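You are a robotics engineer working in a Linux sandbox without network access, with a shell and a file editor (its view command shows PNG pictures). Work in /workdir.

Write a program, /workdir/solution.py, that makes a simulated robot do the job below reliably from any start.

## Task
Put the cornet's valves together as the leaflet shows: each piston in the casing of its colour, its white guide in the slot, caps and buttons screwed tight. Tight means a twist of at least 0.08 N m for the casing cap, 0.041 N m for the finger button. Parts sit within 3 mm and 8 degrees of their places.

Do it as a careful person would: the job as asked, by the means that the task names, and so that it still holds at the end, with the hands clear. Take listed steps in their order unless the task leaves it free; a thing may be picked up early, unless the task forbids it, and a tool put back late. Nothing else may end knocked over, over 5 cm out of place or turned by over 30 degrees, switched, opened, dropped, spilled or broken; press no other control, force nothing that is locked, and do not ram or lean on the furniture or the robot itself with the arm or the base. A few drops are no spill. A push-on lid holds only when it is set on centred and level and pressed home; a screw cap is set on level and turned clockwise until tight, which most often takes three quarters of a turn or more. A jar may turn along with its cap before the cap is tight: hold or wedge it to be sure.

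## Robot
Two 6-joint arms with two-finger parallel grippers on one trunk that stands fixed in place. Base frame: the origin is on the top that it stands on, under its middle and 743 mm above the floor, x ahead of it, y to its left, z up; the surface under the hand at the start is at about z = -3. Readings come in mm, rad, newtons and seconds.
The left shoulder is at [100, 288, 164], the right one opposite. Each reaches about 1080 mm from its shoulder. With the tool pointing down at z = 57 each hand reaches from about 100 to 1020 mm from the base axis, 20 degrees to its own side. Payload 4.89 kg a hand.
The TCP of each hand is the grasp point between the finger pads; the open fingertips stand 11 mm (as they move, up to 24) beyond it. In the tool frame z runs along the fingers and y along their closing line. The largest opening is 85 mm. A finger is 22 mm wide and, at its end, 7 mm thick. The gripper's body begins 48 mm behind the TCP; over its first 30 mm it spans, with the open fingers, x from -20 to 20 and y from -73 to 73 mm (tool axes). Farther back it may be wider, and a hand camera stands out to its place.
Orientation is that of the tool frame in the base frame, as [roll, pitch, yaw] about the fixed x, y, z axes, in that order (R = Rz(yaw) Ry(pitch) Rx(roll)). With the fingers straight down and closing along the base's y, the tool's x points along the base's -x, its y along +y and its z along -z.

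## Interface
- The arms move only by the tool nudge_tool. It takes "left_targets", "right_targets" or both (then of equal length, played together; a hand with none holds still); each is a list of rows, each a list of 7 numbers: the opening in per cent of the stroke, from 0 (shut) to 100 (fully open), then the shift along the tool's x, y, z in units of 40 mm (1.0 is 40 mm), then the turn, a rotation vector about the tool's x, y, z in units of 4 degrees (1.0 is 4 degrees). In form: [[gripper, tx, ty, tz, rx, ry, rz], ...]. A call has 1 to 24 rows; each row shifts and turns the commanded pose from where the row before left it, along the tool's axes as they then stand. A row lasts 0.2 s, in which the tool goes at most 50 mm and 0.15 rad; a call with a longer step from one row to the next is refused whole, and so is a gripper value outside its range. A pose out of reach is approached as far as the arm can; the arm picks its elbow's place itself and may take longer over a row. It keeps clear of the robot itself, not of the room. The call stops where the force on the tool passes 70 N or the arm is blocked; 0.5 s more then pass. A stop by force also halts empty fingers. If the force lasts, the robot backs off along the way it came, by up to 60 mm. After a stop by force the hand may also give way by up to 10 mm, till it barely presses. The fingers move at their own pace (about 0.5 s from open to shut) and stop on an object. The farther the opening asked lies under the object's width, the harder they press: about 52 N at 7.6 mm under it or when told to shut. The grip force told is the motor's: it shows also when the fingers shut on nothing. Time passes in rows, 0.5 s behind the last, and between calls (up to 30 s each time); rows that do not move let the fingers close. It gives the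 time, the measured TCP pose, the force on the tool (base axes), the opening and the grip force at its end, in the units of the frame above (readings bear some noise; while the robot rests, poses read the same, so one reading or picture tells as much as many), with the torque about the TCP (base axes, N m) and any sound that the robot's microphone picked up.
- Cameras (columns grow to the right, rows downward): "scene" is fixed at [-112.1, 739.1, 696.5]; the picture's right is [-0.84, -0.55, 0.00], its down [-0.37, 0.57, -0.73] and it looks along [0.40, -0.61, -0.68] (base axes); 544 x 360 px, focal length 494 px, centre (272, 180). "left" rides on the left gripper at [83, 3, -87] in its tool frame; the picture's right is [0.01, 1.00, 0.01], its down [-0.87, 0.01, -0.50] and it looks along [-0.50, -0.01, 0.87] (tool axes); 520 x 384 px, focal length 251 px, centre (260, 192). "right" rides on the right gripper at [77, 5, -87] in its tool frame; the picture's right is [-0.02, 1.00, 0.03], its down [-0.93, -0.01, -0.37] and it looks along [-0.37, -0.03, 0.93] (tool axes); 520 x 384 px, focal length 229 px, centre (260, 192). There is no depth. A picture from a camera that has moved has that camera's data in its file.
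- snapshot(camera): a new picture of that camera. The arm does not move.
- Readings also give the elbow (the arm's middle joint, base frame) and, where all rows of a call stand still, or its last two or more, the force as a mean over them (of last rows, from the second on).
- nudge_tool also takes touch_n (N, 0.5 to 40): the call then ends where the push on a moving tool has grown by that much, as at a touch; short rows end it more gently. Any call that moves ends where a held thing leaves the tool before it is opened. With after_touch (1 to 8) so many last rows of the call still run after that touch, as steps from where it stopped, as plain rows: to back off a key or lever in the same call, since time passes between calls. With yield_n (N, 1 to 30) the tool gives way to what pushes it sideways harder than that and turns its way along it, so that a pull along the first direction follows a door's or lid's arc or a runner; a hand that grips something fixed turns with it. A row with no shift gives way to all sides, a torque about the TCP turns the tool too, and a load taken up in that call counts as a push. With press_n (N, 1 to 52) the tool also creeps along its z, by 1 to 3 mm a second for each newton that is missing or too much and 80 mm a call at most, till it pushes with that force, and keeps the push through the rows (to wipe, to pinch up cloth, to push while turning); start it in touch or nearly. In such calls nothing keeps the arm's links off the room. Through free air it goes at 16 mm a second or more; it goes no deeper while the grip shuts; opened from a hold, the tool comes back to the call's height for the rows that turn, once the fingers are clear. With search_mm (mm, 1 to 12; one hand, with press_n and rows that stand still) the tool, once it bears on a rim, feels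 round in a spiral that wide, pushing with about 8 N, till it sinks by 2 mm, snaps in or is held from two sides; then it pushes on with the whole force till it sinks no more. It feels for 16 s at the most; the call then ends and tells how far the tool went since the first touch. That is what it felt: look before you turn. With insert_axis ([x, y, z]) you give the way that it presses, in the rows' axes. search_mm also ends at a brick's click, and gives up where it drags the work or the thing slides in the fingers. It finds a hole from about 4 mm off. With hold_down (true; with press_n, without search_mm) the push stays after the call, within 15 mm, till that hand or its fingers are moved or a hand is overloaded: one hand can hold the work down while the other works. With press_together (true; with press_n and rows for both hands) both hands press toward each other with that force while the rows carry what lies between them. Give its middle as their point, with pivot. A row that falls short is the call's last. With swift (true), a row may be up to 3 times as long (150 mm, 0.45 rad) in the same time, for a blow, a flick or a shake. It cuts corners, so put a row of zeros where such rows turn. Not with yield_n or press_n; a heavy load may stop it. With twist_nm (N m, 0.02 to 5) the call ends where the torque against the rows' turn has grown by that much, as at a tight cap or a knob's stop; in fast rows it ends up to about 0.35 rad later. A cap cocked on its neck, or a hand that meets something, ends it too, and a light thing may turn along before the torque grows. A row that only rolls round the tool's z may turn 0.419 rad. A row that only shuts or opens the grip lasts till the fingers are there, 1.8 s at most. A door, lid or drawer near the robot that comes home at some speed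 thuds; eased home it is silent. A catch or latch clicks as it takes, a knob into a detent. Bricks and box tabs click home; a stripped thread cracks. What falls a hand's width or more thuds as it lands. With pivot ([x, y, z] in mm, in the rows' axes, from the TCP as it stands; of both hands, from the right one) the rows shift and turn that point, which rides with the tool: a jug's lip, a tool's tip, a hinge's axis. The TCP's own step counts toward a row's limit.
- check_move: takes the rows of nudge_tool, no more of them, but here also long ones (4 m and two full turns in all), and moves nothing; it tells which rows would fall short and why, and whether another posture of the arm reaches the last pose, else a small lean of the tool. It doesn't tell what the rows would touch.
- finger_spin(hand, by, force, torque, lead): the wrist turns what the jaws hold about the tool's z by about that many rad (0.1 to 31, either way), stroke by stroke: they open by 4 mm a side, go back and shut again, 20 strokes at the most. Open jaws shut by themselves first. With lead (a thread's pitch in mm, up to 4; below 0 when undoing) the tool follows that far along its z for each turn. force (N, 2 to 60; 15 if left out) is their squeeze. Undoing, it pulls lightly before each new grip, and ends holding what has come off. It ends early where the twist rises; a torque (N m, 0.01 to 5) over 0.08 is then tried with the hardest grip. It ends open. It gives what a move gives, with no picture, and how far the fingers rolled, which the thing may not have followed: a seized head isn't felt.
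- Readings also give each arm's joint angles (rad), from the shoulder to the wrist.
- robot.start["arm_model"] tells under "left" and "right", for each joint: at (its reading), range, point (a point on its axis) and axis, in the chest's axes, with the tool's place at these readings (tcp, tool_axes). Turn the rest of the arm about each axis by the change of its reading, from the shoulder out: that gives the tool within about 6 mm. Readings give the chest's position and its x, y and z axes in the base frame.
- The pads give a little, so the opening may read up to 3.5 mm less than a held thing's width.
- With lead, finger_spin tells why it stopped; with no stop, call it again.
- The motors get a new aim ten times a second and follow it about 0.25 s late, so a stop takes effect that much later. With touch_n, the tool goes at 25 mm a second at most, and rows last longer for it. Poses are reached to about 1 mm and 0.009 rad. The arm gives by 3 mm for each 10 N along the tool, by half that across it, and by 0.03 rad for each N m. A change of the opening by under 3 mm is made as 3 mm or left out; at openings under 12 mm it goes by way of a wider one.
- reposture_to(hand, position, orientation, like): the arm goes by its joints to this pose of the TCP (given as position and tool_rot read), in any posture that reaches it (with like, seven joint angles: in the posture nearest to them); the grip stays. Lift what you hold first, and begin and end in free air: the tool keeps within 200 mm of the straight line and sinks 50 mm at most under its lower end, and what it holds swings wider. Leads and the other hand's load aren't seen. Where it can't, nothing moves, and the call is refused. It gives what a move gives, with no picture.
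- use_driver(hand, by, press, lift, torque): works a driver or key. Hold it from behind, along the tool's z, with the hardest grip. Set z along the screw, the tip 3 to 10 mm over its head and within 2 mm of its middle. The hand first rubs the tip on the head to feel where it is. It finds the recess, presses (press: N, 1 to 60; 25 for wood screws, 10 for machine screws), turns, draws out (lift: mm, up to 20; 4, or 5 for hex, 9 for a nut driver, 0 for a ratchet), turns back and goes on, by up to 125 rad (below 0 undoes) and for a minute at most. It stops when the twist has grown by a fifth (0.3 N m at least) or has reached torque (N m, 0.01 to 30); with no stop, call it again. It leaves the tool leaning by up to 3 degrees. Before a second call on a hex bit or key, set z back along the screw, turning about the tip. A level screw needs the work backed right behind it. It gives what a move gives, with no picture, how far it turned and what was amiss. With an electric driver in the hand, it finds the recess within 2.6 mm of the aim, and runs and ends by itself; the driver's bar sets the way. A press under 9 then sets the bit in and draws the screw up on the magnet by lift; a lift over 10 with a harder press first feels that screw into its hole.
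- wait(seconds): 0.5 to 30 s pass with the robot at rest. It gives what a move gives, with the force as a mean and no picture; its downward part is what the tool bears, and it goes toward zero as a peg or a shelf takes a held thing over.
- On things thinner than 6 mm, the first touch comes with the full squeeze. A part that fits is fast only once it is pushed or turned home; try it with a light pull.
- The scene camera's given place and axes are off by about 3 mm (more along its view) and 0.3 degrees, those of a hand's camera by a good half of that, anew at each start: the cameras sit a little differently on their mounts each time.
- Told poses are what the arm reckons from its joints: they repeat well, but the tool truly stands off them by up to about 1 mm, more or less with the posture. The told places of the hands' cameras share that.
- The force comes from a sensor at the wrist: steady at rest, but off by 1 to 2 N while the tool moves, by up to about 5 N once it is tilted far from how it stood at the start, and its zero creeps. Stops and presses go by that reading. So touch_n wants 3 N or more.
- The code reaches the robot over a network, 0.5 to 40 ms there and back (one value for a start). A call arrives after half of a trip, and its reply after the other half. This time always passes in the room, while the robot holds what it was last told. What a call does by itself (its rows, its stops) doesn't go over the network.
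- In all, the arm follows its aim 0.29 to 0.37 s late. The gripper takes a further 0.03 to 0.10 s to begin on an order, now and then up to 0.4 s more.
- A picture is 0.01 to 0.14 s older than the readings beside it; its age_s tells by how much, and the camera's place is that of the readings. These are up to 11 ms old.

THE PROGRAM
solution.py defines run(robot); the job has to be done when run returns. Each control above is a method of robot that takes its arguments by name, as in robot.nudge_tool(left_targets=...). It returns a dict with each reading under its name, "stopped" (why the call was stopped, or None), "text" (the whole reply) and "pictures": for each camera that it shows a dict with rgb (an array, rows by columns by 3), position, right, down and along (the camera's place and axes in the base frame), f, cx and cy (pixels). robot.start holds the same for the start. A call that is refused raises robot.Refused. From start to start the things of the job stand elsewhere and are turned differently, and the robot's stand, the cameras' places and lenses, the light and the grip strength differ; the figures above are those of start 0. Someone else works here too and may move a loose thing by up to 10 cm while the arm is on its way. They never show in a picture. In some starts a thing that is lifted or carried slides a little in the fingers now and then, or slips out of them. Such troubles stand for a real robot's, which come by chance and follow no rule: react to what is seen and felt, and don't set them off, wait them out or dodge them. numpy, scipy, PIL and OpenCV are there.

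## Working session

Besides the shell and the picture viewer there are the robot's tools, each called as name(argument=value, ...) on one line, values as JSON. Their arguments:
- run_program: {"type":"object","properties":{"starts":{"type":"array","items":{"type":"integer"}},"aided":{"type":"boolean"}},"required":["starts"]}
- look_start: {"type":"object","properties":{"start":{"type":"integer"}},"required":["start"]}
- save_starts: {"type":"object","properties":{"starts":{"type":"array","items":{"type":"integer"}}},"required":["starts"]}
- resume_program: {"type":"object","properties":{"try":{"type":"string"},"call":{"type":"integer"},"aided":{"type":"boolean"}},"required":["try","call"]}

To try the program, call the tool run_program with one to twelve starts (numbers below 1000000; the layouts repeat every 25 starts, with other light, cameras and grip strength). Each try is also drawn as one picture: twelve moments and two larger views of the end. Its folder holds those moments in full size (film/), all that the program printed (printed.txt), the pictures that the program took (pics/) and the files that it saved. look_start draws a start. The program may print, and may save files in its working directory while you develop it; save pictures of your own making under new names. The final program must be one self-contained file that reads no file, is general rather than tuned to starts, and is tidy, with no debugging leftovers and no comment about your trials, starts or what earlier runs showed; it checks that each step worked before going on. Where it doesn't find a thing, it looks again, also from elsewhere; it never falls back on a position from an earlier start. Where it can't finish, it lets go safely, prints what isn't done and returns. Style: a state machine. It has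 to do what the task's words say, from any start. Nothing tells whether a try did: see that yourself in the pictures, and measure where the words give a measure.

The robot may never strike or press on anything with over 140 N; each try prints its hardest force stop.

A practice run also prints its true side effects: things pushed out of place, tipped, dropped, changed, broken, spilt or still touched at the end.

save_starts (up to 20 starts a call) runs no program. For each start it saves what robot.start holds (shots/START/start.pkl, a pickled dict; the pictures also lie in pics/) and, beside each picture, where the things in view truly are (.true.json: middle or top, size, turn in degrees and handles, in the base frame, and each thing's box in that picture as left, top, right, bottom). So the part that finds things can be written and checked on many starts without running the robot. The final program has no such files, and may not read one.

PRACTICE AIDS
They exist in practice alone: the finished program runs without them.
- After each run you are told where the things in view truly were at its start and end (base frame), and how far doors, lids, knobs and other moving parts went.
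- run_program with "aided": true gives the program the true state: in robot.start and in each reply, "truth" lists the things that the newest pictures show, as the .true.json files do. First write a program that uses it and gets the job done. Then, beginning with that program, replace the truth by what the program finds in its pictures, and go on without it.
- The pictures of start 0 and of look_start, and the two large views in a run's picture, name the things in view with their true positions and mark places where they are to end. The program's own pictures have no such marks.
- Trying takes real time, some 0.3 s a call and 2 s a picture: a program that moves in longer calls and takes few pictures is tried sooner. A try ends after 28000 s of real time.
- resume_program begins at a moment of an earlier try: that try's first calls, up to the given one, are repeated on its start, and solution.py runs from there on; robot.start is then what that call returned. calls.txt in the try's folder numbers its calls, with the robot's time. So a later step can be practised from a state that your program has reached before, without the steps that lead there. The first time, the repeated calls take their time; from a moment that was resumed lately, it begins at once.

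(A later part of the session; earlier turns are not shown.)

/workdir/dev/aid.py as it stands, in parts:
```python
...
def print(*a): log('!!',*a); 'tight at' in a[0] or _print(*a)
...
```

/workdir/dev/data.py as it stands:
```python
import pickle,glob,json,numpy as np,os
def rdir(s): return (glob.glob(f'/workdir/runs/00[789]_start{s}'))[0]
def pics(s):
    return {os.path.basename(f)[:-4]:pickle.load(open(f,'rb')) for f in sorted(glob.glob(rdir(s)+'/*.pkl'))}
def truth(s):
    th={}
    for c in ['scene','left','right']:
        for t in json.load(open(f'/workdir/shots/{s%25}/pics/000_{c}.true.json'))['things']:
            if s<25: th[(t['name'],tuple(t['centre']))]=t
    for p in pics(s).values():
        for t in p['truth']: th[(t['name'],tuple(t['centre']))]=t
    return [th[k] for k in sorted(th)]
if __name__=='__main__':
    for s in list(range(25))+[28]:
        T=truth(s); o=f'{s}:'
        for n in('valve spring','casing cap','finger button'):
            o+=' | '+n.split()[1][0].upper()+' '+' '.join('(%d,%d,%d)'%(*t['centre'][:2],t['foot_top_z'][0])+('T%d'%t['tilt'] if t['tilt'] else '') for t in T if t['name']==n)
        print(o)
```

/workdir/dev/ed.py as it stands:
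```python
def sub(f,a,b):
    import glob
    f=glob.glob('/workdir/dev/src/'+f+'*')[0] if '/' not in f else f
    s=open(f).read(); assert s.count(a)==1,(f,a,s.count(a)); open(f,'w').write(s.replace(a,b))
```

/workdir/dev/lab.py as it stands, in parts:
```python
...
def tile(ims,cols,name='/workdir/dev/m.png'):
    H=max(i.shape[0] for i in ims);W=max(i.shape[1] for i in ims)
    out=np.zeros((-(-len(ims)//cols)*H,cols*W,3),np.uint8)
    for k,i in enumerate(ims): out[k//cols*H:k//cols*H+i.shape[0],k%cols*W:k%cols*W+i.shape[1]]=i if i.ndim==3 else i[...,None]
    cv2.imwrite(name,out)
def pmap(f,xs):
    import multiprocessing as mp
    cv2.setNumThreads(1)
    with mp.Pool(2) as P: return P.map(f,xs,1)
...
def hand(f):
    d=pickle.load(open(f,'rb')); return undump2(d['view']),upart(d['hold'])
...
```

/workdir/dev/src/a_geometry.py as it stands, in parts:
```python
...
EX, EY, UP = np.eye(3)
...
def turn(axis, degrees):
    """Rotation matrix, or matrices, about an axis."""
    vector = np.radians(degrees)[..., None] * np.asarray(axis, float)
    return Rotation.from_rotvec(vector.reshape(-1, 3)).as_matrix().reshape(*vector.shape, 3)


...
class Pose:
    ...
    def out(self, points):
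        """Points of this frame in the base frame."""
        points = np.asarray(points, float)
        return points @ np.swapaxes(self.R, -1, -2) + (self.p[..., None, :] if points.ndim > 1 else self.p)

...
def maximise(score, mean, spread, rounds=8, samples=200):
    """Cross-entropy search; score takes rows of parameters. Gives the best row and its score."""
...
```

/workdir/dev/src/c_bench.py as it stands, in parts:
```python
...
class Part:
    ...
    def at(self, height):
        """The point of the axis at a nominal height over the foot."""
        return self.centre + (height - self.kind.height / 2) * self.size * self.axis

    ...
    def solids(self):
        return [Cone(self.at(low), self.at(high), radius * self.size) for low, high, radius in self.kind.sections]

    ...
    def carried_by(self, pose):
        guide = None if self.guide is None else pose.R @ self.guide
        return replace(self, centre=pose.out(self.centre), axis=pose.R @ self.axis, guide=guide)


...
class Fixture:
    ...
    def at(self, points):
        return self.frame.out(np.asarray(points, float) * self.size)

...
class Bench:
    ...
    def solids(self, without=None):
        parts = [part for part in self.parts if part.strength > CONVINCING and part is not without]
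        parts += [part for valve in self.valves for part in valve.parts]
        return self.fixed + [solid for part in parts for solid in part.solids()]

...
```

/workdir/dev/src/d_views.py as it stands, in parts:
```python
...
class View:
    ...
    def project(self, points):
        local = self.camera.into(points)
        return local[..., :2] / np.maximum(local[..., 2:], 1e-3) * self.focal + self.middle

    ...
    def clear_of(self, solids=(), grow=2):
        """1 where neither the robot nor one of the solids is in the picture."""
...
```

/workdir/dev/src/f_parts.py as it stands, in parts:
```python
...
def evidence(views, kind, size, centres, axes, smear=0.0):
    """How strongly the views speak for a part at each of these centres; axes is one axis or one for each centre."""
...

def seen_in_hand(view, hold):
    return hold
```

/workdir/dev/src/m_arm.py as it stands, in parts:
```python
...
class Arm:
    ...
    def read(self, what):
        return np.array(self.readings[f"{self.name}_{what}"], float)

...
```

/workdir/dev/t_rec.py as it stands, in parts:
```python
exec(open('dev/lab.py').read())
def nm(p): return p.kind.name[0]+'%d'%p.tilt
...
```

```bash
cd /workdir && cut -c1-220 runs/029_start1/log.txt | head -230; ls runs/029_start1 | head -60
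```

```text
0 SURVEY right t0 cpu0
84 SIGHT_VALVES right t93 cpu7
106   rims [254.3  -7.5 137.9] -4.69 1.070 0.50
131   rims [254.6  -7.5 137.1] -4.64 1.073 0.43
131 [(27.0, 'red'), (-27.0, 'blue'), (0.0, 'green')] level -5.58 
   cap[ 150.  -127.    -0.2] T0 s54; button[ 421.  -280.     1.9] T0 s44; cap[ 269.  -391.    -0.2] T0 s43; spring[171.   15.   13.7] T0 s42; spring[141.  -40.   13.7] T0 s37; button[ 245.  -300.     9.9] T0 s36; cap[ 19
131 CHOOSE spring red spring[171.   15.   13.7] T0 s42
131 EXAMINE left t175 cpu19
152   views left 4 [171.   15.   13.7] | true valve spring [ 0.   1.  -0.7] T0 Y-179.0
152   rec spring[170.7  15.9  13.5] T0 s48 | true valve spring [ 0.3  0.1 -0.5] T0 Y-179.0
152 PICK left t224 cpu22
157   close True 15.20 15.86 34.1 [-0.3 -0.2  0.7]
158 CARRY left t238 cpu22
162   hand spring[ 0. -0. 32.] T179 s48 -> [0. 0. 0.] 0.00 miss [ 0.   0.3 -1.1] | true valve spring [0.4 0.4 0.4] T1 Y102.0
162 INSERT left t243 cpu22
164   sinks True to -5.50 at -8.1 [0. 0.] 0.00 [-0.4 -0.2  0.6]
165 RELEASE left t250 cpu22
166 heard: thud
167 CHOOSE spring blue spring[141.  -39.   13.7] T0 s38
167 EXAMINE right t252 cpu22
186   views right 4 [141.  -39.   13.7] | true valve spring [ 0.   0.  -0.7] T0 Y-102.0
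186   rec spring[140.6 -39.3  12.5] T0 s49 | true valve spring [0.4 0.3 0.5] T0 Y-102.0
186 PICK right t281 cpu24
191   close True 16.00 15.86 44.0 [-0.4  0.5 -0.8]
192 CARRY right t296 cpu24
196   hand spring[-0.4  0.  31.6] T179 s49 -> [0. 0. 0.] 0.00 miss [-0.8 -0.2 -0.2] | true valve spring [-0.5 -0.3  1.3] T1 Y-62.0
196 INSERT right t300 cpu24
198   sinks True to -5.50 at -7.7 [0. 0.] 0.00 [-0.4  0.6 -0.8]
199 RELEASE right t307 cpu24
200 heard: thud
201 CHOOSE spring green spring[347.  -33.   13.7] T0 s31
201 EXAMINE right t309 cpu24
221   views right 4 [347.  -33.   13.7] | true valve spring [ 0.   1.  -0.7] T0 Y-81.0
221   rec spring[347.7 -32.8  12.6] T0 s35 | true valve spring [-0.7  0.8  0.4] T0 Y-81.0
221 PICK right t344 cpu27
226   close True 16.00 15.86 35.4 [ 0.1 -0.4 -0.2]
227 CARRY right t359 cpu27
231   hand spring[ 0.8 -0.  32.1] T179 s35 -> [0. 0. 0.] 0.00 miss [-0.5 -0.1 -0.5] | true valve spring [0.  0.6 0.6] T1 Y-175.0
231 INSERT right t364 cpu27
233   sinks True to -5.50 at -8.5 [0. 0.] 0.00 [-0.2 -0.4 -0.3]
234 RELEASE right t371 cpu27
236 CHOOSE piston red piston[260.8 303.7  55.3] T0 s999
236 EXAMINE left t373 cpu27
257   views left 4 [260.8 303.7  71.5] | true green piston [ -0.8  -0.7 -14.5] T0 Y-144.0
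277   piston piston[260.7 302.5  57.3] T0 s56 green g130 | true green piston [-0.7  0.5 -0.3] T0 Y-144.0
277 PICK left t426 cpu30
283   close True 4.80 4.98 86.6 [-0.7 -0.6  1.6]
284 CARRY left t442 cpu30
288   hand piston[-0.3 -0.  51.7] T179 s56 green g50 -> [0. 0. 0.] 0.00 miss [-0.5  0.5 -1.6] | true green piston [-0.8 -0.1 -0.4] T0 Y-99.0
288 INSERT left t447 cpu30
290   sinks True to -5.50 at -8.6 [0. 0.] 0.00 [-0.7 -0.1  2.6]
293   sinks False to -68.10 at -57.3* [0. 0.] 0.00 [ 2.8 -3.6 -4.1]
295   sinks True to -68.10 at -68.1* [0. 0.] 7.00 [ 0.1 -0.8  1.6]
295 RELEASE left t463 cpu30
297 CHOOSE piston red piston[320.1 299.3  55.3] T0 s999
297 EXAMINE left t466 cpu30
315   views left 4 [320.1 299.3  71.5] | true red piston [ -1.1  -1.3 -14.5] T0 Y-59.0
319   piston piston[320.1 298.1  57.7] T0 s50 red g-151 | true red piston [-1.1 -0.1 -0.7] T0 Y-59.0
319 PICK left t500 cpu32
325   close True 4.80 4.98 86.2 [-0.8 -0.3  0.5]
326 CARRY left t516 cpu32
330   hand piston[-1.8 -0.  53.3] T179 s50 red g-29 -> [0. 0. 0.] 0.00 miss [-1.6  0.6 -0.3] | true red piston [-1.1  0.1 -0.8] T0 Y-94.0
330 INSERT left t521 cpu32
332   sinks True to -5.50 at -6.6* [0. 0.] 0.00 [ 0.7 -0.6 -1.9]
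334   sinks True to -68.10 at -67.7 [0. 0.] 0.00 [2.1 0.7 5. ]
334 RELEASE left t534 cpu32
336 CHOOSE piston blue piston[379.5 294.9  55.3] T0 s999
336 EXAMINE left t537 cpu32
354   views left 4 [379.5 294.9  71.5] | true blue piston [ -0.5  -1.9 -14.5] T0 Y-74.0
354   piston piston[380.  293.7  57.1] T0 s57 blue g-167 | true blue piston [-1.  -0.7 -0.1] T0 Y-74.0
354 PICK left t562 cpu33
360   close True 4.80 4.98 87.0 [-0.6 -0.2  0.7]
361 CARRY left t581 cpu33
365   hand piston[-2.2 -0.  52.5] T179 s57 blue g-13 -> [0. 0. 0.] 0.00 miss [ 0.4 -0.1 -1. ] | true blue piston [-1.1  0.1  0. ] T1 Y-92.0
365 INSERT left t586 cpu34
368   sinks False to -5.50 at -2.9* [0. 0.] 0.00 [-0.8  0.2 -0.2]
371   sinks False to -5.50 at -0.1* [1.2 0. ] 0.00 [-0.3 -0.3  0.3]
374   sinks False to -5.50 at -2.1* [0.6 1. ] 0.00 [-0.3 -0.2  0. ]
377   sinks False to -5.50 at -0.1* [-0.6  1. ] 0.00 [-0.5 -0.2 -0.1]
379   sinks True to -5.50 at -6.9 [-1.2  0. ] 0.00 [-1.  -0.1  3.5]
381   sinks True to -68.10 at -68.3 [-1.2  0. ] 0.00 [-0.8  0.3  5.7]
381 RELEASE left t613 cpu34
383 CHOOSE cap red cap[ 269.  -391.    -0.2] T0 s43
383 EXAMINE left t617 cpu34
401   views left 4 [ 269.  -391.    -0.2] | true casing cap [ 0.  -1.  -0.8] T0 Y178.0
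401   rec cap[ 268.8 -391.9   -0.5] T0 s74 | true casing cap [ 0.2 -0.1 -0.5] T0 Y178.0
401 PICK left t643 cpu36
406   close True 27.20 27.00 43.8 [-0.5  0.   1. ]
407 CARRY left t658 cpu36
411   hand cap[ 0.2  0.  20.7] T179 s74 -> [0. 0. 0.] 0.00 miss [-1.   0.1 -1.1] | true casing cap [0.2 0.6 0.3] T0 Y174.0
411 INSERT left t664 cpu36
413   sinks True to 20.40 at 17.4 [0. 0.] 0.00 [-0.5 -0.1  1. ]
416   sinks False to -5.00 at 0.6* [0. 0.] 0.00 [-0.4  0.   0.5]
419   sinks False to -5.00 at 0.6* [0.9 0. ] 0.00 [ 0.  -2.8  0. ]
422   sinks False to -5.00 at 0.7* [0.5 0.8] 0.00 [ 2.7 -2.1 -0.2]
425   sinks False to -5.00 at 0.7* [-0.4  0.8] 0.00 [ 3.5  1.2 -0.5]
428   sinks False to -5.00 at 0.6* [-0.9  0. ] 0.00 [-0.5 -0.3  0.3]
431   sinks False to -5.00 at -0.4* [-0.5 -0.8] 0.00 [-0.2 -0.3  0.5]
433   sinks True to -5.00 at -3.9* [ 0.5 -0.8] 0.00 [-0.5 -0.3  1.1]
433 TIGHTEN left t693 cpu36
433   range 35
488 !! The red valve's cap is tight at 0.46 N m.
488   tw 20/1 20/1 0/1 20/1 10/1 30/1 10/1 10/1 10/0 20/1 10/0 -120*/1
488 RELEASE left t807 cpu37
490 CHOOSE cap blue cap[ 195.  -252.     7.8] T0 s36
490 EXAMINE left t810 cpu37
513   views left 4 [ 195.  -252.     7.8] | true casing cap [ 0.   0.  -0.8] T0 Y-129.0
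513   rec cap[ 195.5 -252.4    7.7] T0 s64 | true casing cap [-0.5  0.4 -0.7] T0 Y-129.0
513 PICK left t846 cpu40
518   close True 26.90 27.00 35.4 [-0.3 -0.4  0.6]
519 CARRY left t862 cpu40
523   hand cap[ 0.6 -0.  22.8] T180 s64 -> [0. 0. 0.] 0.00 miss [ 0.3 -0.1  0.3] | true casing cap [-0.2  0.3 -0.1] T0 Y-148.0
523 INSERT left t866 cpu40
525   sinks True to 20.40 at 18.9 [0. 0.] 0.00 [-0.7 -0.1  0.6]
527   sinks True to -5.00 at -3.4* [0. 0.] 0.00 [-0.3 -0.2  1. ]
527 TIGHTEN left t875 cpu40
527   range 35
578 !! The blue valve's cap is tight at 0.49 N m.
578   tw 0/1 0/1 10/1 20/1 10/1 20/1 10/1 10/1 0/1 0/1 10/1 -110*/1
578 RELEASE left t987 cpu40
580 CHOOSE cap green cap[ 151.  -130.    -0.2] T180 s17
580 EXAMINE right t990 cpu40
601   views right 4 [ 151.  -130.    -0.2] | true casing cap [-1.   3.  -0.8] T0 Y86.0
601   rec cap[ 150.7 -127.    -1.4] T0 s77 | true casing cap [-0.7  0.   0.4] T0 Y86.0
601 PICK right t1024 cpu42
606   close True 26.40 27.00 34.4 [ 0.2 -0.4 -1.2]
607 CARRY right t1038 cpu43
611   hand cap[ 0.3  0.  19.4] T179 s77 -> [0. 0. 0.] 0.00 miss [-0.6 -0.7 -2.9] | true casing cap [-0.2  0.3  0.9] T0 Y-172.0
611 INSERT right t1043 cpu43
613   sinks True to 20.40 at 16.5 [0. 0.] 0.00 [ 0.2  0.2 -0.7]
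616   sinks False to -5.00 at -2.0* [0. 0.] 0.00 [-0.4  1.6 -0.8]
619   sinks False to -5.00 at 0.4* [0.9 0. ] 0.00 [ 0.7  3.4 -2.1]
622   sinks False to -5.00 at 0.6* [0.5 0.8] 0.00 [ 0.2  0.1 -1.2]
624   sinks True to -5.00 at -3.7* [-0.4  0.8] 0.00 [ 0.7 -0.3 -0.4]
624 TIGHTEN right t1062 cpu43
624   range 25
697 !! The green valve's cap is tight at 0.35 N m.
697   tw 30/-1 20/-1 20/-1 10/-1 10/-2 30/-1 20/-1 10/-1 10/-2 20/-1 40/-1 30/-1 10/2 30/-1 30/-1 60/-1 -100*/-1
697 RELEASE right t1197 cpu43
699 CHOOSE button red button[ 421.  -280.     1.9] T0 s44
699 EXAMINE right t1200 cpu43
718   views right 4 [ 421.  -280.     1.9] | true finger button [ 61.  -36.    0.1] T0 Y83.0
718   rec button[ 420.5 -280.3    0.9] T3 s16 | true finger button [ 61.5 -35.7   1.1] T0 Y83.0
718 PICK right t1233 cpu45
723   close False 14.10 18.22 0.1 [ 0.  -0.4 -0.5]
725 !! Setback: the button is not where it was seen.
725 RECOVER right t1248 cpu45
726 CHOOSE button red button[ 255.  -252.     9.9] T0 s22
726 EXAMINE right t1249 cpu45
745   views right 4 [ 255.  -252.     9.9] | true finger button [0.  1.  0.1] T0 Y33.0
745   rec button[ 254.1 -251.4    9.1] T0 s35 | true finger button [0.9 0.4 0.9] T0 Y33.0
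745 PICK right t1277 cpu48
750   close True 17.90 18.22 34.8 [ 0.1 -0.7 -0.3]
751 CARRY right t1298 cpu57
751 SET_DOWN right t1298 cpu57
756 CHOOSE button red button[ 500.5 -259.3    1.9] T0 s35
756 EXAMINE right t1310 cpu57
773   views right 4 [ 500.5 -259.3    1.9] | true finger button [ 0.5 -0.7  0.1] T0 Y63.0
773   rec button[ 501.7 -259.4    0.8] T0 s36 | true finger button [-0.7 -0.6  1.2] T0 Y63.0
773 PICK right t1332 cpu59
778   close True 17.90 18.22 34.2 [ 0.2 -0.9 -0.3]
779 CARRY right t1345 cpu59
783   hand button[ 1.1 -0.  23. ] T179 s36 -> [0. 0. 0.] 0.00 miss [-0.9  1.3 -2.7] | true finger button [-0.1 -0.6  1.5] T0 Y103.0
783 INSERT right t1350 cpu59
785   sinks True to 22.30 at 22.1* [0. 0.] 0.00 [ 1.1 -0.4  0.3]
787   on stem True
787 TIGHTEN right t1356 cpu59
787   range 45
832 !! The red valve's button is tight at 0.18 N m.
832   tw 40/-1 10/-1 30/-1 20/-1 30/-2 30/-2 40/-1 40/-1 40/-1 30*/-1
832 RELEASE right t1462 cpu59
834 CHOOSE button blue button[ 244.  -300.     9.9] T0 s18
834 EXAMINE left t1466 cpu59
859   views left 4 [ 244.  -300.     9.9] | true finger button [ 1.  -1.   0.1] T0 Y-29.0
859   rec button[ 244.6 -300.6    9.4] T0 s43 | true finger button [ 0.4 -0.4  0.6] T0 Y-29.0
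859 PICK left t1505 cpu62
864   close True 17.90 18.22 35.9 [-0.5 -0.7  0.7]
865 CARRY left t1521 cpu62
869   hand button[ 2.5 -0.  22.6] T179 s43 -> [0. 0. 0.] 0.00 miss [ 0.7  0.3 -0.9] | true finger button [-0.7 -0.1  0.9] T0 Y-124.0
869 INSERT left t1527 cpu62
871   sinks True to 22.30 at 21.7* [0. 0.] 0.00 [-0.2 -0.6  1. ]
873   on stem True
873 TIGHTEN left t1534 cpu62
873   range 45
912 !! The blue valve's button is tight at 0.50 N m.
912   tw 10/1 -10/1 0/0 0/1 0/1 0/1 0/0 10/0 0/1 -10*/0
912 RELEASE left t1634 cpu63
914 CHOOSE button green button[ 482.  -316.     1.9] T0 s18
914 EXAMINE right t1637 cpu63
936   views right 4 [ 482.  -316.     1.9] | true finger button [0.  0.  0.1] T0 Y83.0
936   rec button[ 481.9 -315.9    1.3] T1 s42 | true finger button [ 0.1 -0.1  0.7] T0 Y83.0
936 PICK right t1678 cpu65
941   close True 17.90 18.22 34.7 [ 0.8 -1.2 -0.1]
942 CARRY right t1693 cpu65
946   hand button[-2.1 -0.  22.5] T180 s42 -> [0. 0. 0.] 0.00 miss [-0.8  0.7 -0. ] | true finger button [ 0.2 -0.1  0.9] T0 Y168.0
946 INSERT right t1698 cpu65
948   sinks True to 22.30 at 22.5* [0. 0.] 0.00 [ 1.7 -2.2 -0.5]
950   on stem True
950 TIGHTEN right t1704 cpu65
950   range 40
992 !! The green valve's button is tight at 0.17 N m.
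992   tw 20/-0 40/-0 40/-1 30/-0 30/-1 20/-1 20/-1 20/-1 20/-1 20/-1 70*/-1
992 RELEASE right t1807 cpu65
994 CHOOSE button red button[ 481.9 -315.9    1.3] T0 s42
994 FINISH right t1810 cpu65
994 RECOVER right t1810 cpu65
997 !! The valves are put together.
calls.txt
film
film.png
hand0162.pkl
hand0196.pkl
hand0231.pkl
hand0288.pkl
hand0330.pkl
hand0365.pkl
hand0411.pkl
hand0523.pkl
hand0611.pkl
hand0783.pkl
hand0869.pkl
hand0946.pkl
job0131.pkl
job0167.pkl
job0201.pkl
job0236.pkl
job0297.pkl
job0336.pkl
job0383.pkl
job0490.pkl
job0580.pkl
job0699.pkl
job0726.pkl
job0756.pkl
job0834.pkl
job0914.pkl
job0994.pkl
log.txt
overview.pkl
pics
printed.txt
solution.py
views0152.pkl
views0186.pkl
views0221.pkl
views0257.pkl
views0315.pkl
views0354.pkl
views0401.pkl
views0513.pkl
views0601.pkl
views0718.pkl
views0745.pkl
views0773.pkl
views0859.pkl
views0936.pkl
```

View /workdir/start0/pics/000_scene.png

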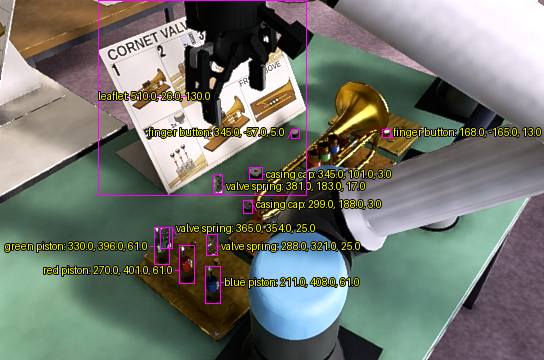

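```bash
cd /workdir && sed -n 283,297p runs/029_start1/calls.txt | cut -c1-300; cat runs/031_start8/printed.txt | cut -c1-200 | tail -50; cat dev/fake.py; cat dev/layouts.txt | cut -c1-260 | head -30
```

```text
283 438.2 s nudge_tool
284 441.9 s nudge_tool
285 441.9 s check_move
286 445.3 s nudge_tool
287 446.7 s wait
288 446.7 s snapshot
289 449.5 s nudge_tool
290 452.4 s nudge_tool
291 455.2 s nudge_tool
292 457.1 s nudge_tool
293 457.9 s nudge_tool
294 458.9 s nudge_tool
295 463.1 s nudge_tool
296 464.6 s nudge_tool
297 466.4 s nudge_tool
start [-0.4 -0.5]
[0. 0.] [-0.2 -0.7] -11.0 [0.1 1.7 8.7]
[0.8 0. ] [1.2 0.1] -14.0 [ 0.2 -1.4  0.3]
[0.  0.8] [0.2 0.3] -14.4 [ 0.   0.8 -0.1]
[-0.8  0. ] [-0.1 -0.5] -11.2 [0.4 2.1 7.9]
[-0.  -0.8] [ 0.3 -0.8] -11.4 [0.  2.4 8.2]
[1.6 0. ] [ 1.3 -0.1] -14.3 [0.6 0.1 0.2]
[1.1 1.1] [0.8 0.9] -14.3 [ 0.1  0.5 -0.2]
[0.  1.6] [0.  0.8] -14.5 [0.4 0.4 0.3]
[-1.1  1.1] [-0.5  0.6] -11.2 [2.1 0.4 7.4]
[-1.6  0. ] [-0.6 -0.3] -11.2 [2.5 1.6 7.4]
[-1.1 -1.1] [-0.7 -0.3] -11.1 [0.9 5.4 9. ]
[-0.  -1.6] [ 0.2 -0.7] -14.6 [2. 3. 1.]
[ 1.1 -1.1] [ 0.8 -0.7] -14.4 [0.9 3.1 0.9]
class Fake:
    class Refused(Exception): pass
    def __init__(s,st): s.start=pickle.load(open(f'/workdir/shots/{st}/start.pkl','rb')); s.d=dict(s.start); s.rows=0
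    def nudge_tool(s,**kw):
        for h in SIDES:
            if h+'_targets' in kw:
                p=np.array(s.d[h+'_position']);R=Rotation.from_euler('xyz',s.d[h+'_tool_rot'])
                for r in kw[h+'_targets']: p=p+R.apply(r[1:4])*40; R=R*Rotation.from_rotvec(np.radians(r[4:])*4); s.rows+=1
                s.d[h+'_position']=p; s.d[h+'_tool_rot']=R.as_euler('xyz'); s.d[h+'_finger_gap']=r[0]*.85
        return s.d
    def check_move(s,**kw): return dict(text='ok')
    def snapshot(s,camera): return s.start
    def wait(s,seconds): return s.d
0: | S (288,321,6) (365,354,6) (381,183,-3) | C (91,96,-3) (299,188,-3) (345,101,-3) | B (90,-99,-3) (168,-165,5) (345,-57,-3)
1: | S (141,-39,-6) (171,16,-6) (347,-32,-6) | C (150,-127,-6) (195,-252,2) (269,-392,-6) | B (245,-301,2) (255,-251,2) (421,-281,-6)
2: | S (240,339,-1) (291,-43,-1) (327,83,-1) | C (88,-69,-1) (380,53,-1) (487,-402,-1) | B (146,-167,-2)T90 (318,-346,7) (373,-427,-1)
3: | S (69,182,-4) (167,496,-4) (295,99,-4) | C (60,-246,-4) (164,-335,-4) (196,-193,4) | B (69,-146,-4) (263,24,-6)T90 (317,-257,-7)T90
4: | S (93,-3,-2) (140,3,-2) (322,151,-2) | C (164,-157,-2) (345,-334,-2) (385,-146,-2) | B (137,-251,-2) (338,-115,-2) (375,-80,-2)
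5: | S (116,4,-8) (283,263,0) (335,426,-8) | C (124,-97,-8) (230,-339,0) (348,-218,-10)T25 | B (332,-104,-8) (432,-207,-8) (438,-362,-8)T180
6: | S (331,147,-10) (372,429,-10) (392,35,-10) | C (224,-189,-2) (305,-37,-10) (374,-93,-10) | B (99,-113,-10) (165,-139,-10) (331,-90,-10)
7: | S (41,221,-5) (384,14,-5) (480,222,-5) | C (268,-386,-5) (298,-264,3) (391,-123,-5) | B (154,-277,-5) (245,-220,3) (379,-47,-5)
8: | S (305,113,-10) (319,-20,-10) (479,228,-10) | C (53,-133,-10) (106,-43,-10) (267,-307,-2) | B (136,-175,-10) (214,-316,-2) (400,-435,-10)
9: | S (122,84,-7) (346,114,-7) (370,443,-7) | C (81,-63,-7) (146,-338,-7) (321,-388,-7) | B (284,-201,0)T90 (304,38,-7) (380,-116,-7)
10: | S (51,283,-8) (112,44,-8) (123,165,-8) | C (271,-310,0) (281,-420,-8) (531,-334,-8) | B (307,-392,-8) (318,-35,-8) (349,-248,0)
11: | S (25,257,-2) (111,71,-2) (362,41,-2) | C (6,-215,-2) (149,-295,6) (350,-292,-2) | B (63,-291,-2) (223,-293,6) (263,-199,6)
12: | S (343,142,-7) (364,-104,-7) (384,113,-7) | C (51,-240,-7) (112,-133,-7) (379,-194,-7) | B (155,-236,-7)T180 (307,-325,1) (319,-420,-7)
13: | S (115,66,-7) (157,345,-7) (258,474,-7) | C (103,-113,-7) (198,-266,1) (386,-180,-7) | B (137,-266,-7) (160,57,-7) (163,-40,-7)
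14: | S (130,26,-8) (330,55,-8) (386,157,-8) | C (313,-237,-9)T24 (345,-47,-8) (404,-8,-8) | B (163,-262,-8)T180 (334,-111,-8) (362,-275,0)
15: | S (106,-30,-10) (361,33,-10) (404,340,-10) | C (144,-121,-10) (387,-173,-10) (439,-75,-10) | B (149,-148,-10)T180 (172,-286,-10) (353,-271,-2)
16: | S (83,284,0) (92,-48,0) (328,-40,0) | C (358,-106,0) (385,-236,0) (390,-16,0) | B (146,-231,0) (190,-337,8) (280,-275,0)
17: | S (166,236,8) (258,399,0) (351,-114,0) | C (77,-234,0) (149,-79,0) (384,-310,8) | B (127,-98,0) (196,57,12) (393,-366,8)
18: | S (115,294,-8) (404,136,-8) (480,314,-8) | C (128,-265,-8) (368,-450,-8) (560,-308,-8) | B (242,-294,0) (309,-316,0) (388,-396,-8)
19: | S (88,168,-8) (224,147,-8) (315,332,-8) | C (268,-329,0) (359,-167,-8) (364,-469,-8) | B (288,-131,-8) (326,-80,-8) (361,-205,-8)
20: | S (411,226,-10) (429,132,-10) (434,342,-10) | C (129,48,-10) (186,-192,-2) (410,-268,-10) | B (137,-146,-10) (179,-312,-2) (355,-201,-10)
21: | S (200,325,1) (225,370,-7) (383,57,-7) | C (126,-288,-7) (331,35,-7) (445,-264,-7) | B (256,-210,-7)T180 (257,-401,-7) (347,-389,-7)
22: | S (272,140,-2) (324,365,-2) (330,96,-2) | C (189,-490,-2) (304,10,-2) (319,-268,-3)T25 | B (100,-202,-2) (278,-312,6) (361,-280,-2)
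23: | S (125,92,-8) (163,175,-8) (258,458,-8) | C (124,-3,-8) (156,-142,-8) (483,-311,-8) | B (125,-230,-8) (290,-264,-4)T90 (358,31,-8)
24: | S (218,399,-10)T90 (340,-36,-7) (394,300,-7) | C (188,-184,-9)T27 (397,-46,-7) (418,-185,-7) | B (152,-242,-7) (233,-52,5) (333,-346,-7)
28: | S (69,182,-4) (167,496,-4) (295,99,-4) | C (60,-246,-4) (164,-335,-4) (196,-193,4) | B (69,-146,-4) (278,-4,-4)T180 (316,-257,-7)T90
```

```bash
cd /workdir && cut -c1-200 runs/029_start20/log.txt | sed -n 30,110p
```

```text
203 CHOOSE spring green spring[427.  134.    7.1] T0 s20
203 EXAMINE left t308 cpu25
222   views left 4 [427.  134.    7.1] | true valve spring [ 2.  -2.  -0.1] T0 Y167.0
222   rec spring[428.1 132.7   5.9] T0 s40 | true valve spring [ 0.9 -0.7  1.1] T0 Y167.0
222 PICK left t338 cpu27
227   close True 14.10 13.76 18.1 [-0.5 -0.5 -0.3]
228 CARRY left t352 cpu27
232   hand spring[ 1.4 -0.  32.1] T179 s40 -> [0. 0. 0.] 0.00 miss [-0.2  1.2 -1. ] | true valve spring [-0.1 -0.3  1.6] T1 Y86.0
232 INSERT left t356 cpu27
234   sinks True to -5.50 at -7.8 [0. 0.] 0.00 [ 0.1 -0.2 -0.1]
235 RELEASE left t362 cpu27
237 CHOOSE piston red piston[241.9 341.1  44.1] T0 s999
237 EXAMINE left t365 cpu28
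259   views left 4 [241.9 341.1  58.2] | true blue piston [  0.1  -1.1 -13.2] T0 Y-76.0
271   piston piston[241.9 340.2  43.9] T0 s52 blue g-166 | true blue piston [ 0.1 -0.2  1.1] T0 Y-76.0
271 PICK left t414 cpu30
277   close True 4.10 4.31 36.8 [-0.3 -0.4 -0.1]
278 CARRY left t432 cpu30
284   hand piston[-1.5  0.  48.1] T179 s52 blue g151 -> [0. 0. 0.] 0.00 miss [-0.5  0.4 -1.1] | true blue piston [-0.4  0.4  0.9] T0 Y-98.0
284 INSERT left t446 cpu30
286   sinks True to -5.50 at -4.2* [0. 0.] 0.00 [ 0.3 -1.3 -0.7]
289   sinks False to -68.10 at -63.7 [0. 0.] 0.00 [ 0.8 -1.1 -9.2]
292   sinks False to -68.10 at -55.7* [0. 0.] 7.00 [ 0.1  0.7 -6.3]
295   sinks False to -68.10 at -55.0* [0. 0.] -7.00 [-0.5  0.9 -6. ]
298   sinks False to -68.10 at -54.3* [0. 0.] 14.00 [ 2.  -0.7 -6.6]
301   sinks False to -68.10 at -53.7* [0. 0.] -14.00 [5.  4.5 0.1]
304   sinks False to -68.10 at -55.5* [0. 0.] 21.00 [ 7.2  0.5 -7.7]
305 !! Setback: the left arm was stopped: the arm fell short.
305 RECOVER left t480 cpu30
306 SET_DOWN left t483 cpu30
312 CHOOSE piston red piston[293.2 335.7  44.1] T0 s999
312 EXAMINE left t499 cpu30
331   views left 4 [293.2 335.7  58.2] | true green piston [ -1.2   0.3 -13.2] T0 Y-146.0
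351   piston piston[292.2 334.7  44.7] T0 s49 green g119 | true green piston [-0.2  1.3  0.3] T0 Y-146.0
351 PICK left t544 cpu33
357   close True 4.10 4.31 36.9 [ 0.1  2.4 -0.1]
358 CARRY left t562 cpu33
360 !! Setback: the left arm was stopped on its way: the arm fell short.
360 RECOVER left t565 cpu33
361 SET_DOWN left t566 cpu33
366 CHOOSE piston red piston[344.4 330.2  44.1] T0 s999
366 EXAMINE left t578 cpu33
383   views left 4 [344.4 330.2  58.2] | true red piston [ -0.4  -1.2 -13.2] T0 Y-61.0
387   piston piston[344.1 329.6  44.8] T0 s58 red g-153 | true red piston [-0.1 -0.6  0.2] T0 Y-61.0
387 PICK left t608 cpu35
393   close True 4.10 4.31 37.0 [ 0.8 -0.3  0.1]
394 CARRY left t623 cpu35
398   hand piston[-0.5 -0.  48.4] T179 s58 red g-12 -> [0. 0. 0.] 0.00 miss [-0.8 -0.1 -1.5] | true red piston [-1.3  0.   0.3] T0 Y-95.0
398 INSERT left t627 cpu35
401   sinks False to -5.50 at -1.9* [0. 0.] 0.00 [ 0.7 -0.4 -1.3]
404   sinks False to -5.50 at -1.7* [1.2 0. ] 0.00 [ 0.5 -0.3 -1.9]
407   sinks False to -5.50 at 0.4* [0.6 1. ] 0.00 [-0.2  0.2 -1.3]
410   sinks False to -5.50 at -1.8* [-0.6  1. ] 0.00 [ 0.5 -0.2 -1.2]
413   sinks False to -5.50 at 0.6* [-1.2  0. ] 0.00 [-0.3  0.  -1.2]
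416   sinks False to -5.50 at -1.4* [-0.6 -1. ] 0.00 [ 0.  -0.8 -1.4]
419   sinks False to -5.50 at 0.8* [ 0.6 -1. ] 0.00 [-0.1  0.3 -1.1]
422   sinks False to -5.50 at 0.5* [2.4 0. ] 0.00 [ 0.3 -0.2 -1.4]
425   sinks False to -5.50 at 0.5* [2.1 1.2] 0.00 [ 0.8  0.  -1. ]
428   sinks False to -5.50 at -0.6* [1.2 2.1] 0.00 [ 0.   0.  -1.1]
431   sinks False to -5.50 at 0.6* [0.  2.4] 0.00 [ 0.1 -0.3 -0.2]
434   sinks False to -5.50 at 0.6* [-1.2  2.1] 0.00 [ 0.4 -0.2 -0.8]
437   sinks False to -5.50 at 0.5* [-2.1  1.2] 0.00 [ 0.  -0.8 -1.6]
440   sinks False to -5.50 at 0.6* [-2.4  0. ] 0.00 [ 0.2 -0.1 -1.2]
443   sinks False to -5.50 at 0.6* [-2.1 -1.2] 0.00 [ 0.4 -0.7 -1.3]
446   sinks False to -5.50 at -1.9* [-1.2 -2.1] 0.00 [-0.3 -0.2 -0.9]
449   sinks False to -5.50 at 0.7* [-0.  -2.4] 0.00 [ 0.4 -0.6 -1.4]
452   sinks False to -5.50 at 0.7* [ 1.2 -2.1] 0.00 [ 0.3 -0.3 -0.8]
455   sinks False to -5.50 at 0.6* [ 2.1 -1.2] 0.00 [ 0.5  0.2 -0.8]
458   sinks False to -5.50 at 0.4* [3.6 0. ] 0.00 [ 0.9 -0.5 -0.6]
461   sinks False to -5.50 at 0.7* [3.4 1.3] 0.00 [ 0.5 -0.1 -0.9]
464   sinks False to -5.50 at 0.4* [2.7 2.4] 0.00 [ 0.6 -0.3 -0.8]
467   sinks False to -5.50 at 0.4* [1.6 3.2] 0.00 [ 0.2 -0.3 -1.2]
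470   sinks False to -5.50 at 0.4* [0.3 3.6] 0.00 [-0.3  0.1 -1.5]
473   sinks False to -5.50 at 0.6* [-1.   3.5] 0.00 [ 0.4 -0.6 -0.4]
476   sinks False to -5.50 at 0.6* [-2.2  2.9] 0.00 [ 0.5 -0.2 -1.3]
479   sinks False to -5.50 at 0.6* [-3.1  1.9] 0.00 [-0.1 -0.4 -0.6]
482   sinks False to -5.50 at 0.8* [-3.5  0.7] 0.00 [ 0.5 -0.4 -0.7]
485   sinks False to -5.50 at 0.6* [-3.5 -0.7] 0.00 [ 1.1 -1.  -1.2]
488   sinks False to -5.50 at 0.4* [-3.1 -1.9] 0.00 [ 0.7 -0.3 -0.7]
491   sinks False to -5.50 at 0.6* [-2.2 -2.9] 0.00 [ 0.  -0.2 -0.9]
494   sinks False to -5.50 at 0.6* [-1.  -3.5] 0.00 [-0.3 -0.8 -0.7]
```

```bash
cd /workdir && cat > /tmp/ed1.py <<'EOF'
exec(open('/workdir/dev/ed.py').read())
sub('f_','''def seen_in_hand(view, hold):
    return hold''','''def seen_in_hand(view, hold):
    """How a part sits between the pads: as before, unless the picture shows clearly that it has slid or tipped."""
    pinch, spread = hold.at(hold.kind.height - hold.kind.bite / 2), np.array([4.0, 4.0, 7.0])

    def moved(rows):
        turns = turn(EY, rows[..., 2])
        return pinch + rows[..., :2] @ [EX, UP] + turns @ (hold.centre - pinch), turns @ hold.axis

    def score(rows, smear=0.0):
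        centres, axes = moved(rows)
        match = evidence([view], hold.kind, hold.size, view.tool.out(centres), axes @ view.tool.R.T, smear)
        return match - 3 * np.abs(rows / spread).sum(-1)

    rng = np.random.default_rng(0)
    unmoved = score(rng.uniform(-1, 1, (200, 3)) * (1.2, 1.5, 1.0)).max()
    rows = rng.standard_normal((4000, 3)) * spread * 1.3
    fits = [maximise(score, row, spread / 4, 6, 100) for row in rows[np.argsort(-score(rows, 0.8))[:5]]]
    best, match = max(fits, key=lambda fit: fit[1])
    if match < unmoved + 4:
        return hold
    centre, axis = moved(best)
    return replace(hold, centre=centre, axis=axis)''')
EOF
python3 /tmp/ed1.py && cat > dev/t_hand.py <<'EOF'
exec(open('dev/lab.py').read())
def one(f):
    v,h=hand(f); o='%s %s '%(f[-20:-4],h.kind.name[:3]); pin=h.at(h.kind.height-h.kind.bite/2)
    o+='ev%3.0f'%evidence([v],h.kind,h.size,v.tool.out(h.centre[None]),h.axis[None]@v.tool.R.T)[0]
    for d in [(0,0,0),(0,-3,0),(3,0,0),(-8,0,0),(0,0,6),(0,-4,-10)]:
        T=turn(EY,d[2]); p=replace(h,centre=pin+np.array([d[0],0,d[1]])+T@(h.centre-pin),axis=T@h.axis); r=seen_in_hand(v,p)
        e=r.at(0)-h.at(0); o+=' |     same      ' if r is p else ' |%4.1f %4.1f %5.1f'%(e[0],e[2],np.degrees(r.axis[0]-h.axis[0]))
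    return h.kind.name,o
F=sorted(glob.glob(sys.argv[1]))
print('\n'.join(o for _,o in sorted(pmap(one,F))))
EOF
OMP_NUM_THREADS=1 python3 dev/t_hand.py 'runs/029_*/hand0*.pkl'
```

```text
_start1/hand0783 but ev  8 |     same       | 2.8 -3.0  -1.3 | 2.9 -3.2  -1.3 | 0.3  0.0   0.0 |     same       |     same      
_start1/hand0869 but ev  5 |     same       |     same       |-0.9  0.8  -1.1 |     same       |     same       |     same      
_start1/hand0946 but ev  3 |     same       |     same       |-1.1  0.0   2.1 |     same       |     same       |-1.8 -0.9   9.9
_start1/hand0411 cap ev 23 |     same       |     same       |-0.1  0.0  -0.2 |-0.2  0.0  -0.3 |     same       | 0.2 -0.3  -0.9
_start1/hand0523 cap ev 21 |     same       |-0.1  0.5   0.9 |-0.0  0.3   0.8 |-1.6  2.0   3.0 |-0.2  0.5   0.9 |-1.7  1.9   4.0
_start1/hand0611 cap ev 19 |     same       |     same       |-0.3  0.0   2.2 |-0.3  0.0   2.1 |-0.2 -0.0   2.1 |-0.3 -0.2   3.3
_start1/hand0288 pis ev 24 |     same       |     same       |-1.2 -0.1   0.9 |-1.0  0.1   0.5 |-1.2  0.0   0.9 |-0.5 -1.9   1.2
_start1/hand0330 pis ev 22 |     same       |     same       |-1.7 -0.1   1.4 |-3.0  4.8  -0.0 |-1.7  0.0   1.3 |-1.4 -0.6   1.4
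_start1/hand0365 pis ev 28 |     same       |     same       | 0.3 -0.0  -0.2 |-0.2  1.2  -0.4 | 0.4 -0.0  -0.3 | 0.4 -0.1  -0.2
_start8/hand0273 pis ev 49 |     same       |     same       |-1.9  0.0   2.1 |-1.9  2.2  -0.0 |-1.8 -0.0   1.3 |-2.4  1.1   1.9
_start8/hand0314 pis ev 15 |     same       |-2.5  4.2   1.9 |-0.9 -0.1   2.6 |     same       |-2.6  4.4   1.9 |     same      
_start8/hand0353 pis ev 14 |     same       | 1.8 -1.8  -0.0 |     same       | 1.1  0.1  -0.4 | 1.3  0.1  -0.7 |-17.8 -5.2  10.0
start20/hand0284 pis ev 34 |-3.0  0.8   2.2 |-3.1  0.8   2.3 |-2.7 -0.2   2.8 |-3.6  2.0   2.1 |-3.1  0.9   2.3 |-2.6 -0.2   2.6
start20/hand0398 pis ev 31 |     same       |     same       |-0.2 -0.7   1.4 |-0.5 -0.1   1.0 | 0.8 -0.3  -0.7 | 1.3 -4.0   1.2
start20/hand0545 pis ev 32 |     same       |-0.4  1.2   0.3 | 0.2  0.0   0.5 |-1.1  2.7  -0.0 |-0.4  1.2   0.3 |-0.4  1.2   0.3
start20/hand0688 pis ev 19 |     same       |     same       |     same       | 0.8  0.1   0.1 | 0.8  0.0   0.1 | 1.0 -4.1   2.4
start20/hand0834 pis ev 28 |     same       |     same       |-0.8 -0.2   0.4 |-0.9  0.1   0.3 |-0.8 -0.0   0.4 | 0.7 -3.6   1.0
start20/hand0977 pis ev 29 |     same       |     same       |     same       |-1.0  2.5   0.1 |-0.3  1.1   0.2 |-0.4  1.2   0.3
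_start1/hand0162 spr ev 12 |     same       |     same       | 0.7 -1.0   1.9 |     same       |     same       |     same      
_start1/hand0196 spr ev 10 |     same       |     same       | 0.7  0.0   2.6 |     same       | 0.7  0.3  -1.2 |     same      
_start1/hand0231 spr ev 13 |     same       |     same       |     same       |-2.6  4.2  -2.6 |-0.2  0.1  -0.4 |     same      
_start8/hand0159 spr ev 15 |     same       |     same       |     same       | 1.2 -0.8 -13.7 |     same       | 1.8 -3.3   3.9
_start8/hand0191 spr ev  6 |     same       | 0.7  0.6  -0.9 |     same       | 0.3  1.4  -1.7 | 1.1  0.8  -2.3 |     same      
_start8/hand0227 spr ev  8 |     same       | 2.7 -2.9   1.5 |     same       | 0.8  0.5  -1.2 |     same       | 2.9 -3.7   5.6
start18/hand0158 spr ev  3 |     same       |     same       |     same       |     same       |     same       |     same      
start18/hand0192 spr ev  5 |     same       |     same       |     same       | 0.5  0.4  -1.9 | 0.9 -0.0  -1.9 |     same      
start20/hand0161 spr ev 13 |     same       |     same       |     same       | 1.9  0.6  -4.7 |     same       |     same      
start20/hand0195 spr ev  8 |     same       | 1.0 -0.7   0.1 |     same       | 0.0  0.9  -0.5 | 0.4  0.3  -0.2 | 0.1 -4.0   8.3
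start20/hand0232 spr ev 22 |     same       |     same       | 0.6  0.9   4.7 |-0.5  1.2  -0.8 | 0.3 -0.0  -0.6 | 2.8 -3.5   7.8
```

```bash
cd /workdir && cat > dev/t.py <<'EOF'
exec(open('dev/lab.py').read())
ims=[]
for f in sys.argv[1:]:
    v,h=hand(glob.glob('runs/'+f+'.pkl')[0]); p=h.carried_by(v.tool)
    c=v.project(v.tool.out([0,0,32.])).astype(int); x0,y0=c[0]-45,c[1]-50
    im=cv2.resize(v.rgb[y0:y0+90,x0:x0+90,::-1],None,fx=4,fy=4,interpolation=cv2.INTER_CUBIC)
    for q in (v.project(np.concatenate([s.hull for s in p.solids()]))-[x0,y0]+.5)*4: cv2.circle(im,tuple(q.astype(int)),1,(255,0,255),-1)
    m=cv2.resize(v.clear_of()[y0:y0+90,x0:x0+90],None,fx=4,fy=4,interpolation=cv2.INTER_NEAREST).astype(np.uint8)
    cv2.drawContours(im,cv2.findContours(1-m,cv2.RETR_LIST,cv2.CHAIN_APPROX_NONE)[0],-1,(0,255,255),1)
    ims.append(im)
tile(ims,4)
EOF
python3 dev/t.py 029_start1/hand0783 029_start1/hand0946 029_start1/hand0411 029_start20/hand0284 029_start8/hand0314 029_start18/hand0158 029_start8/hand0191 029_start1/hand0162
```

```text
(no output)
```

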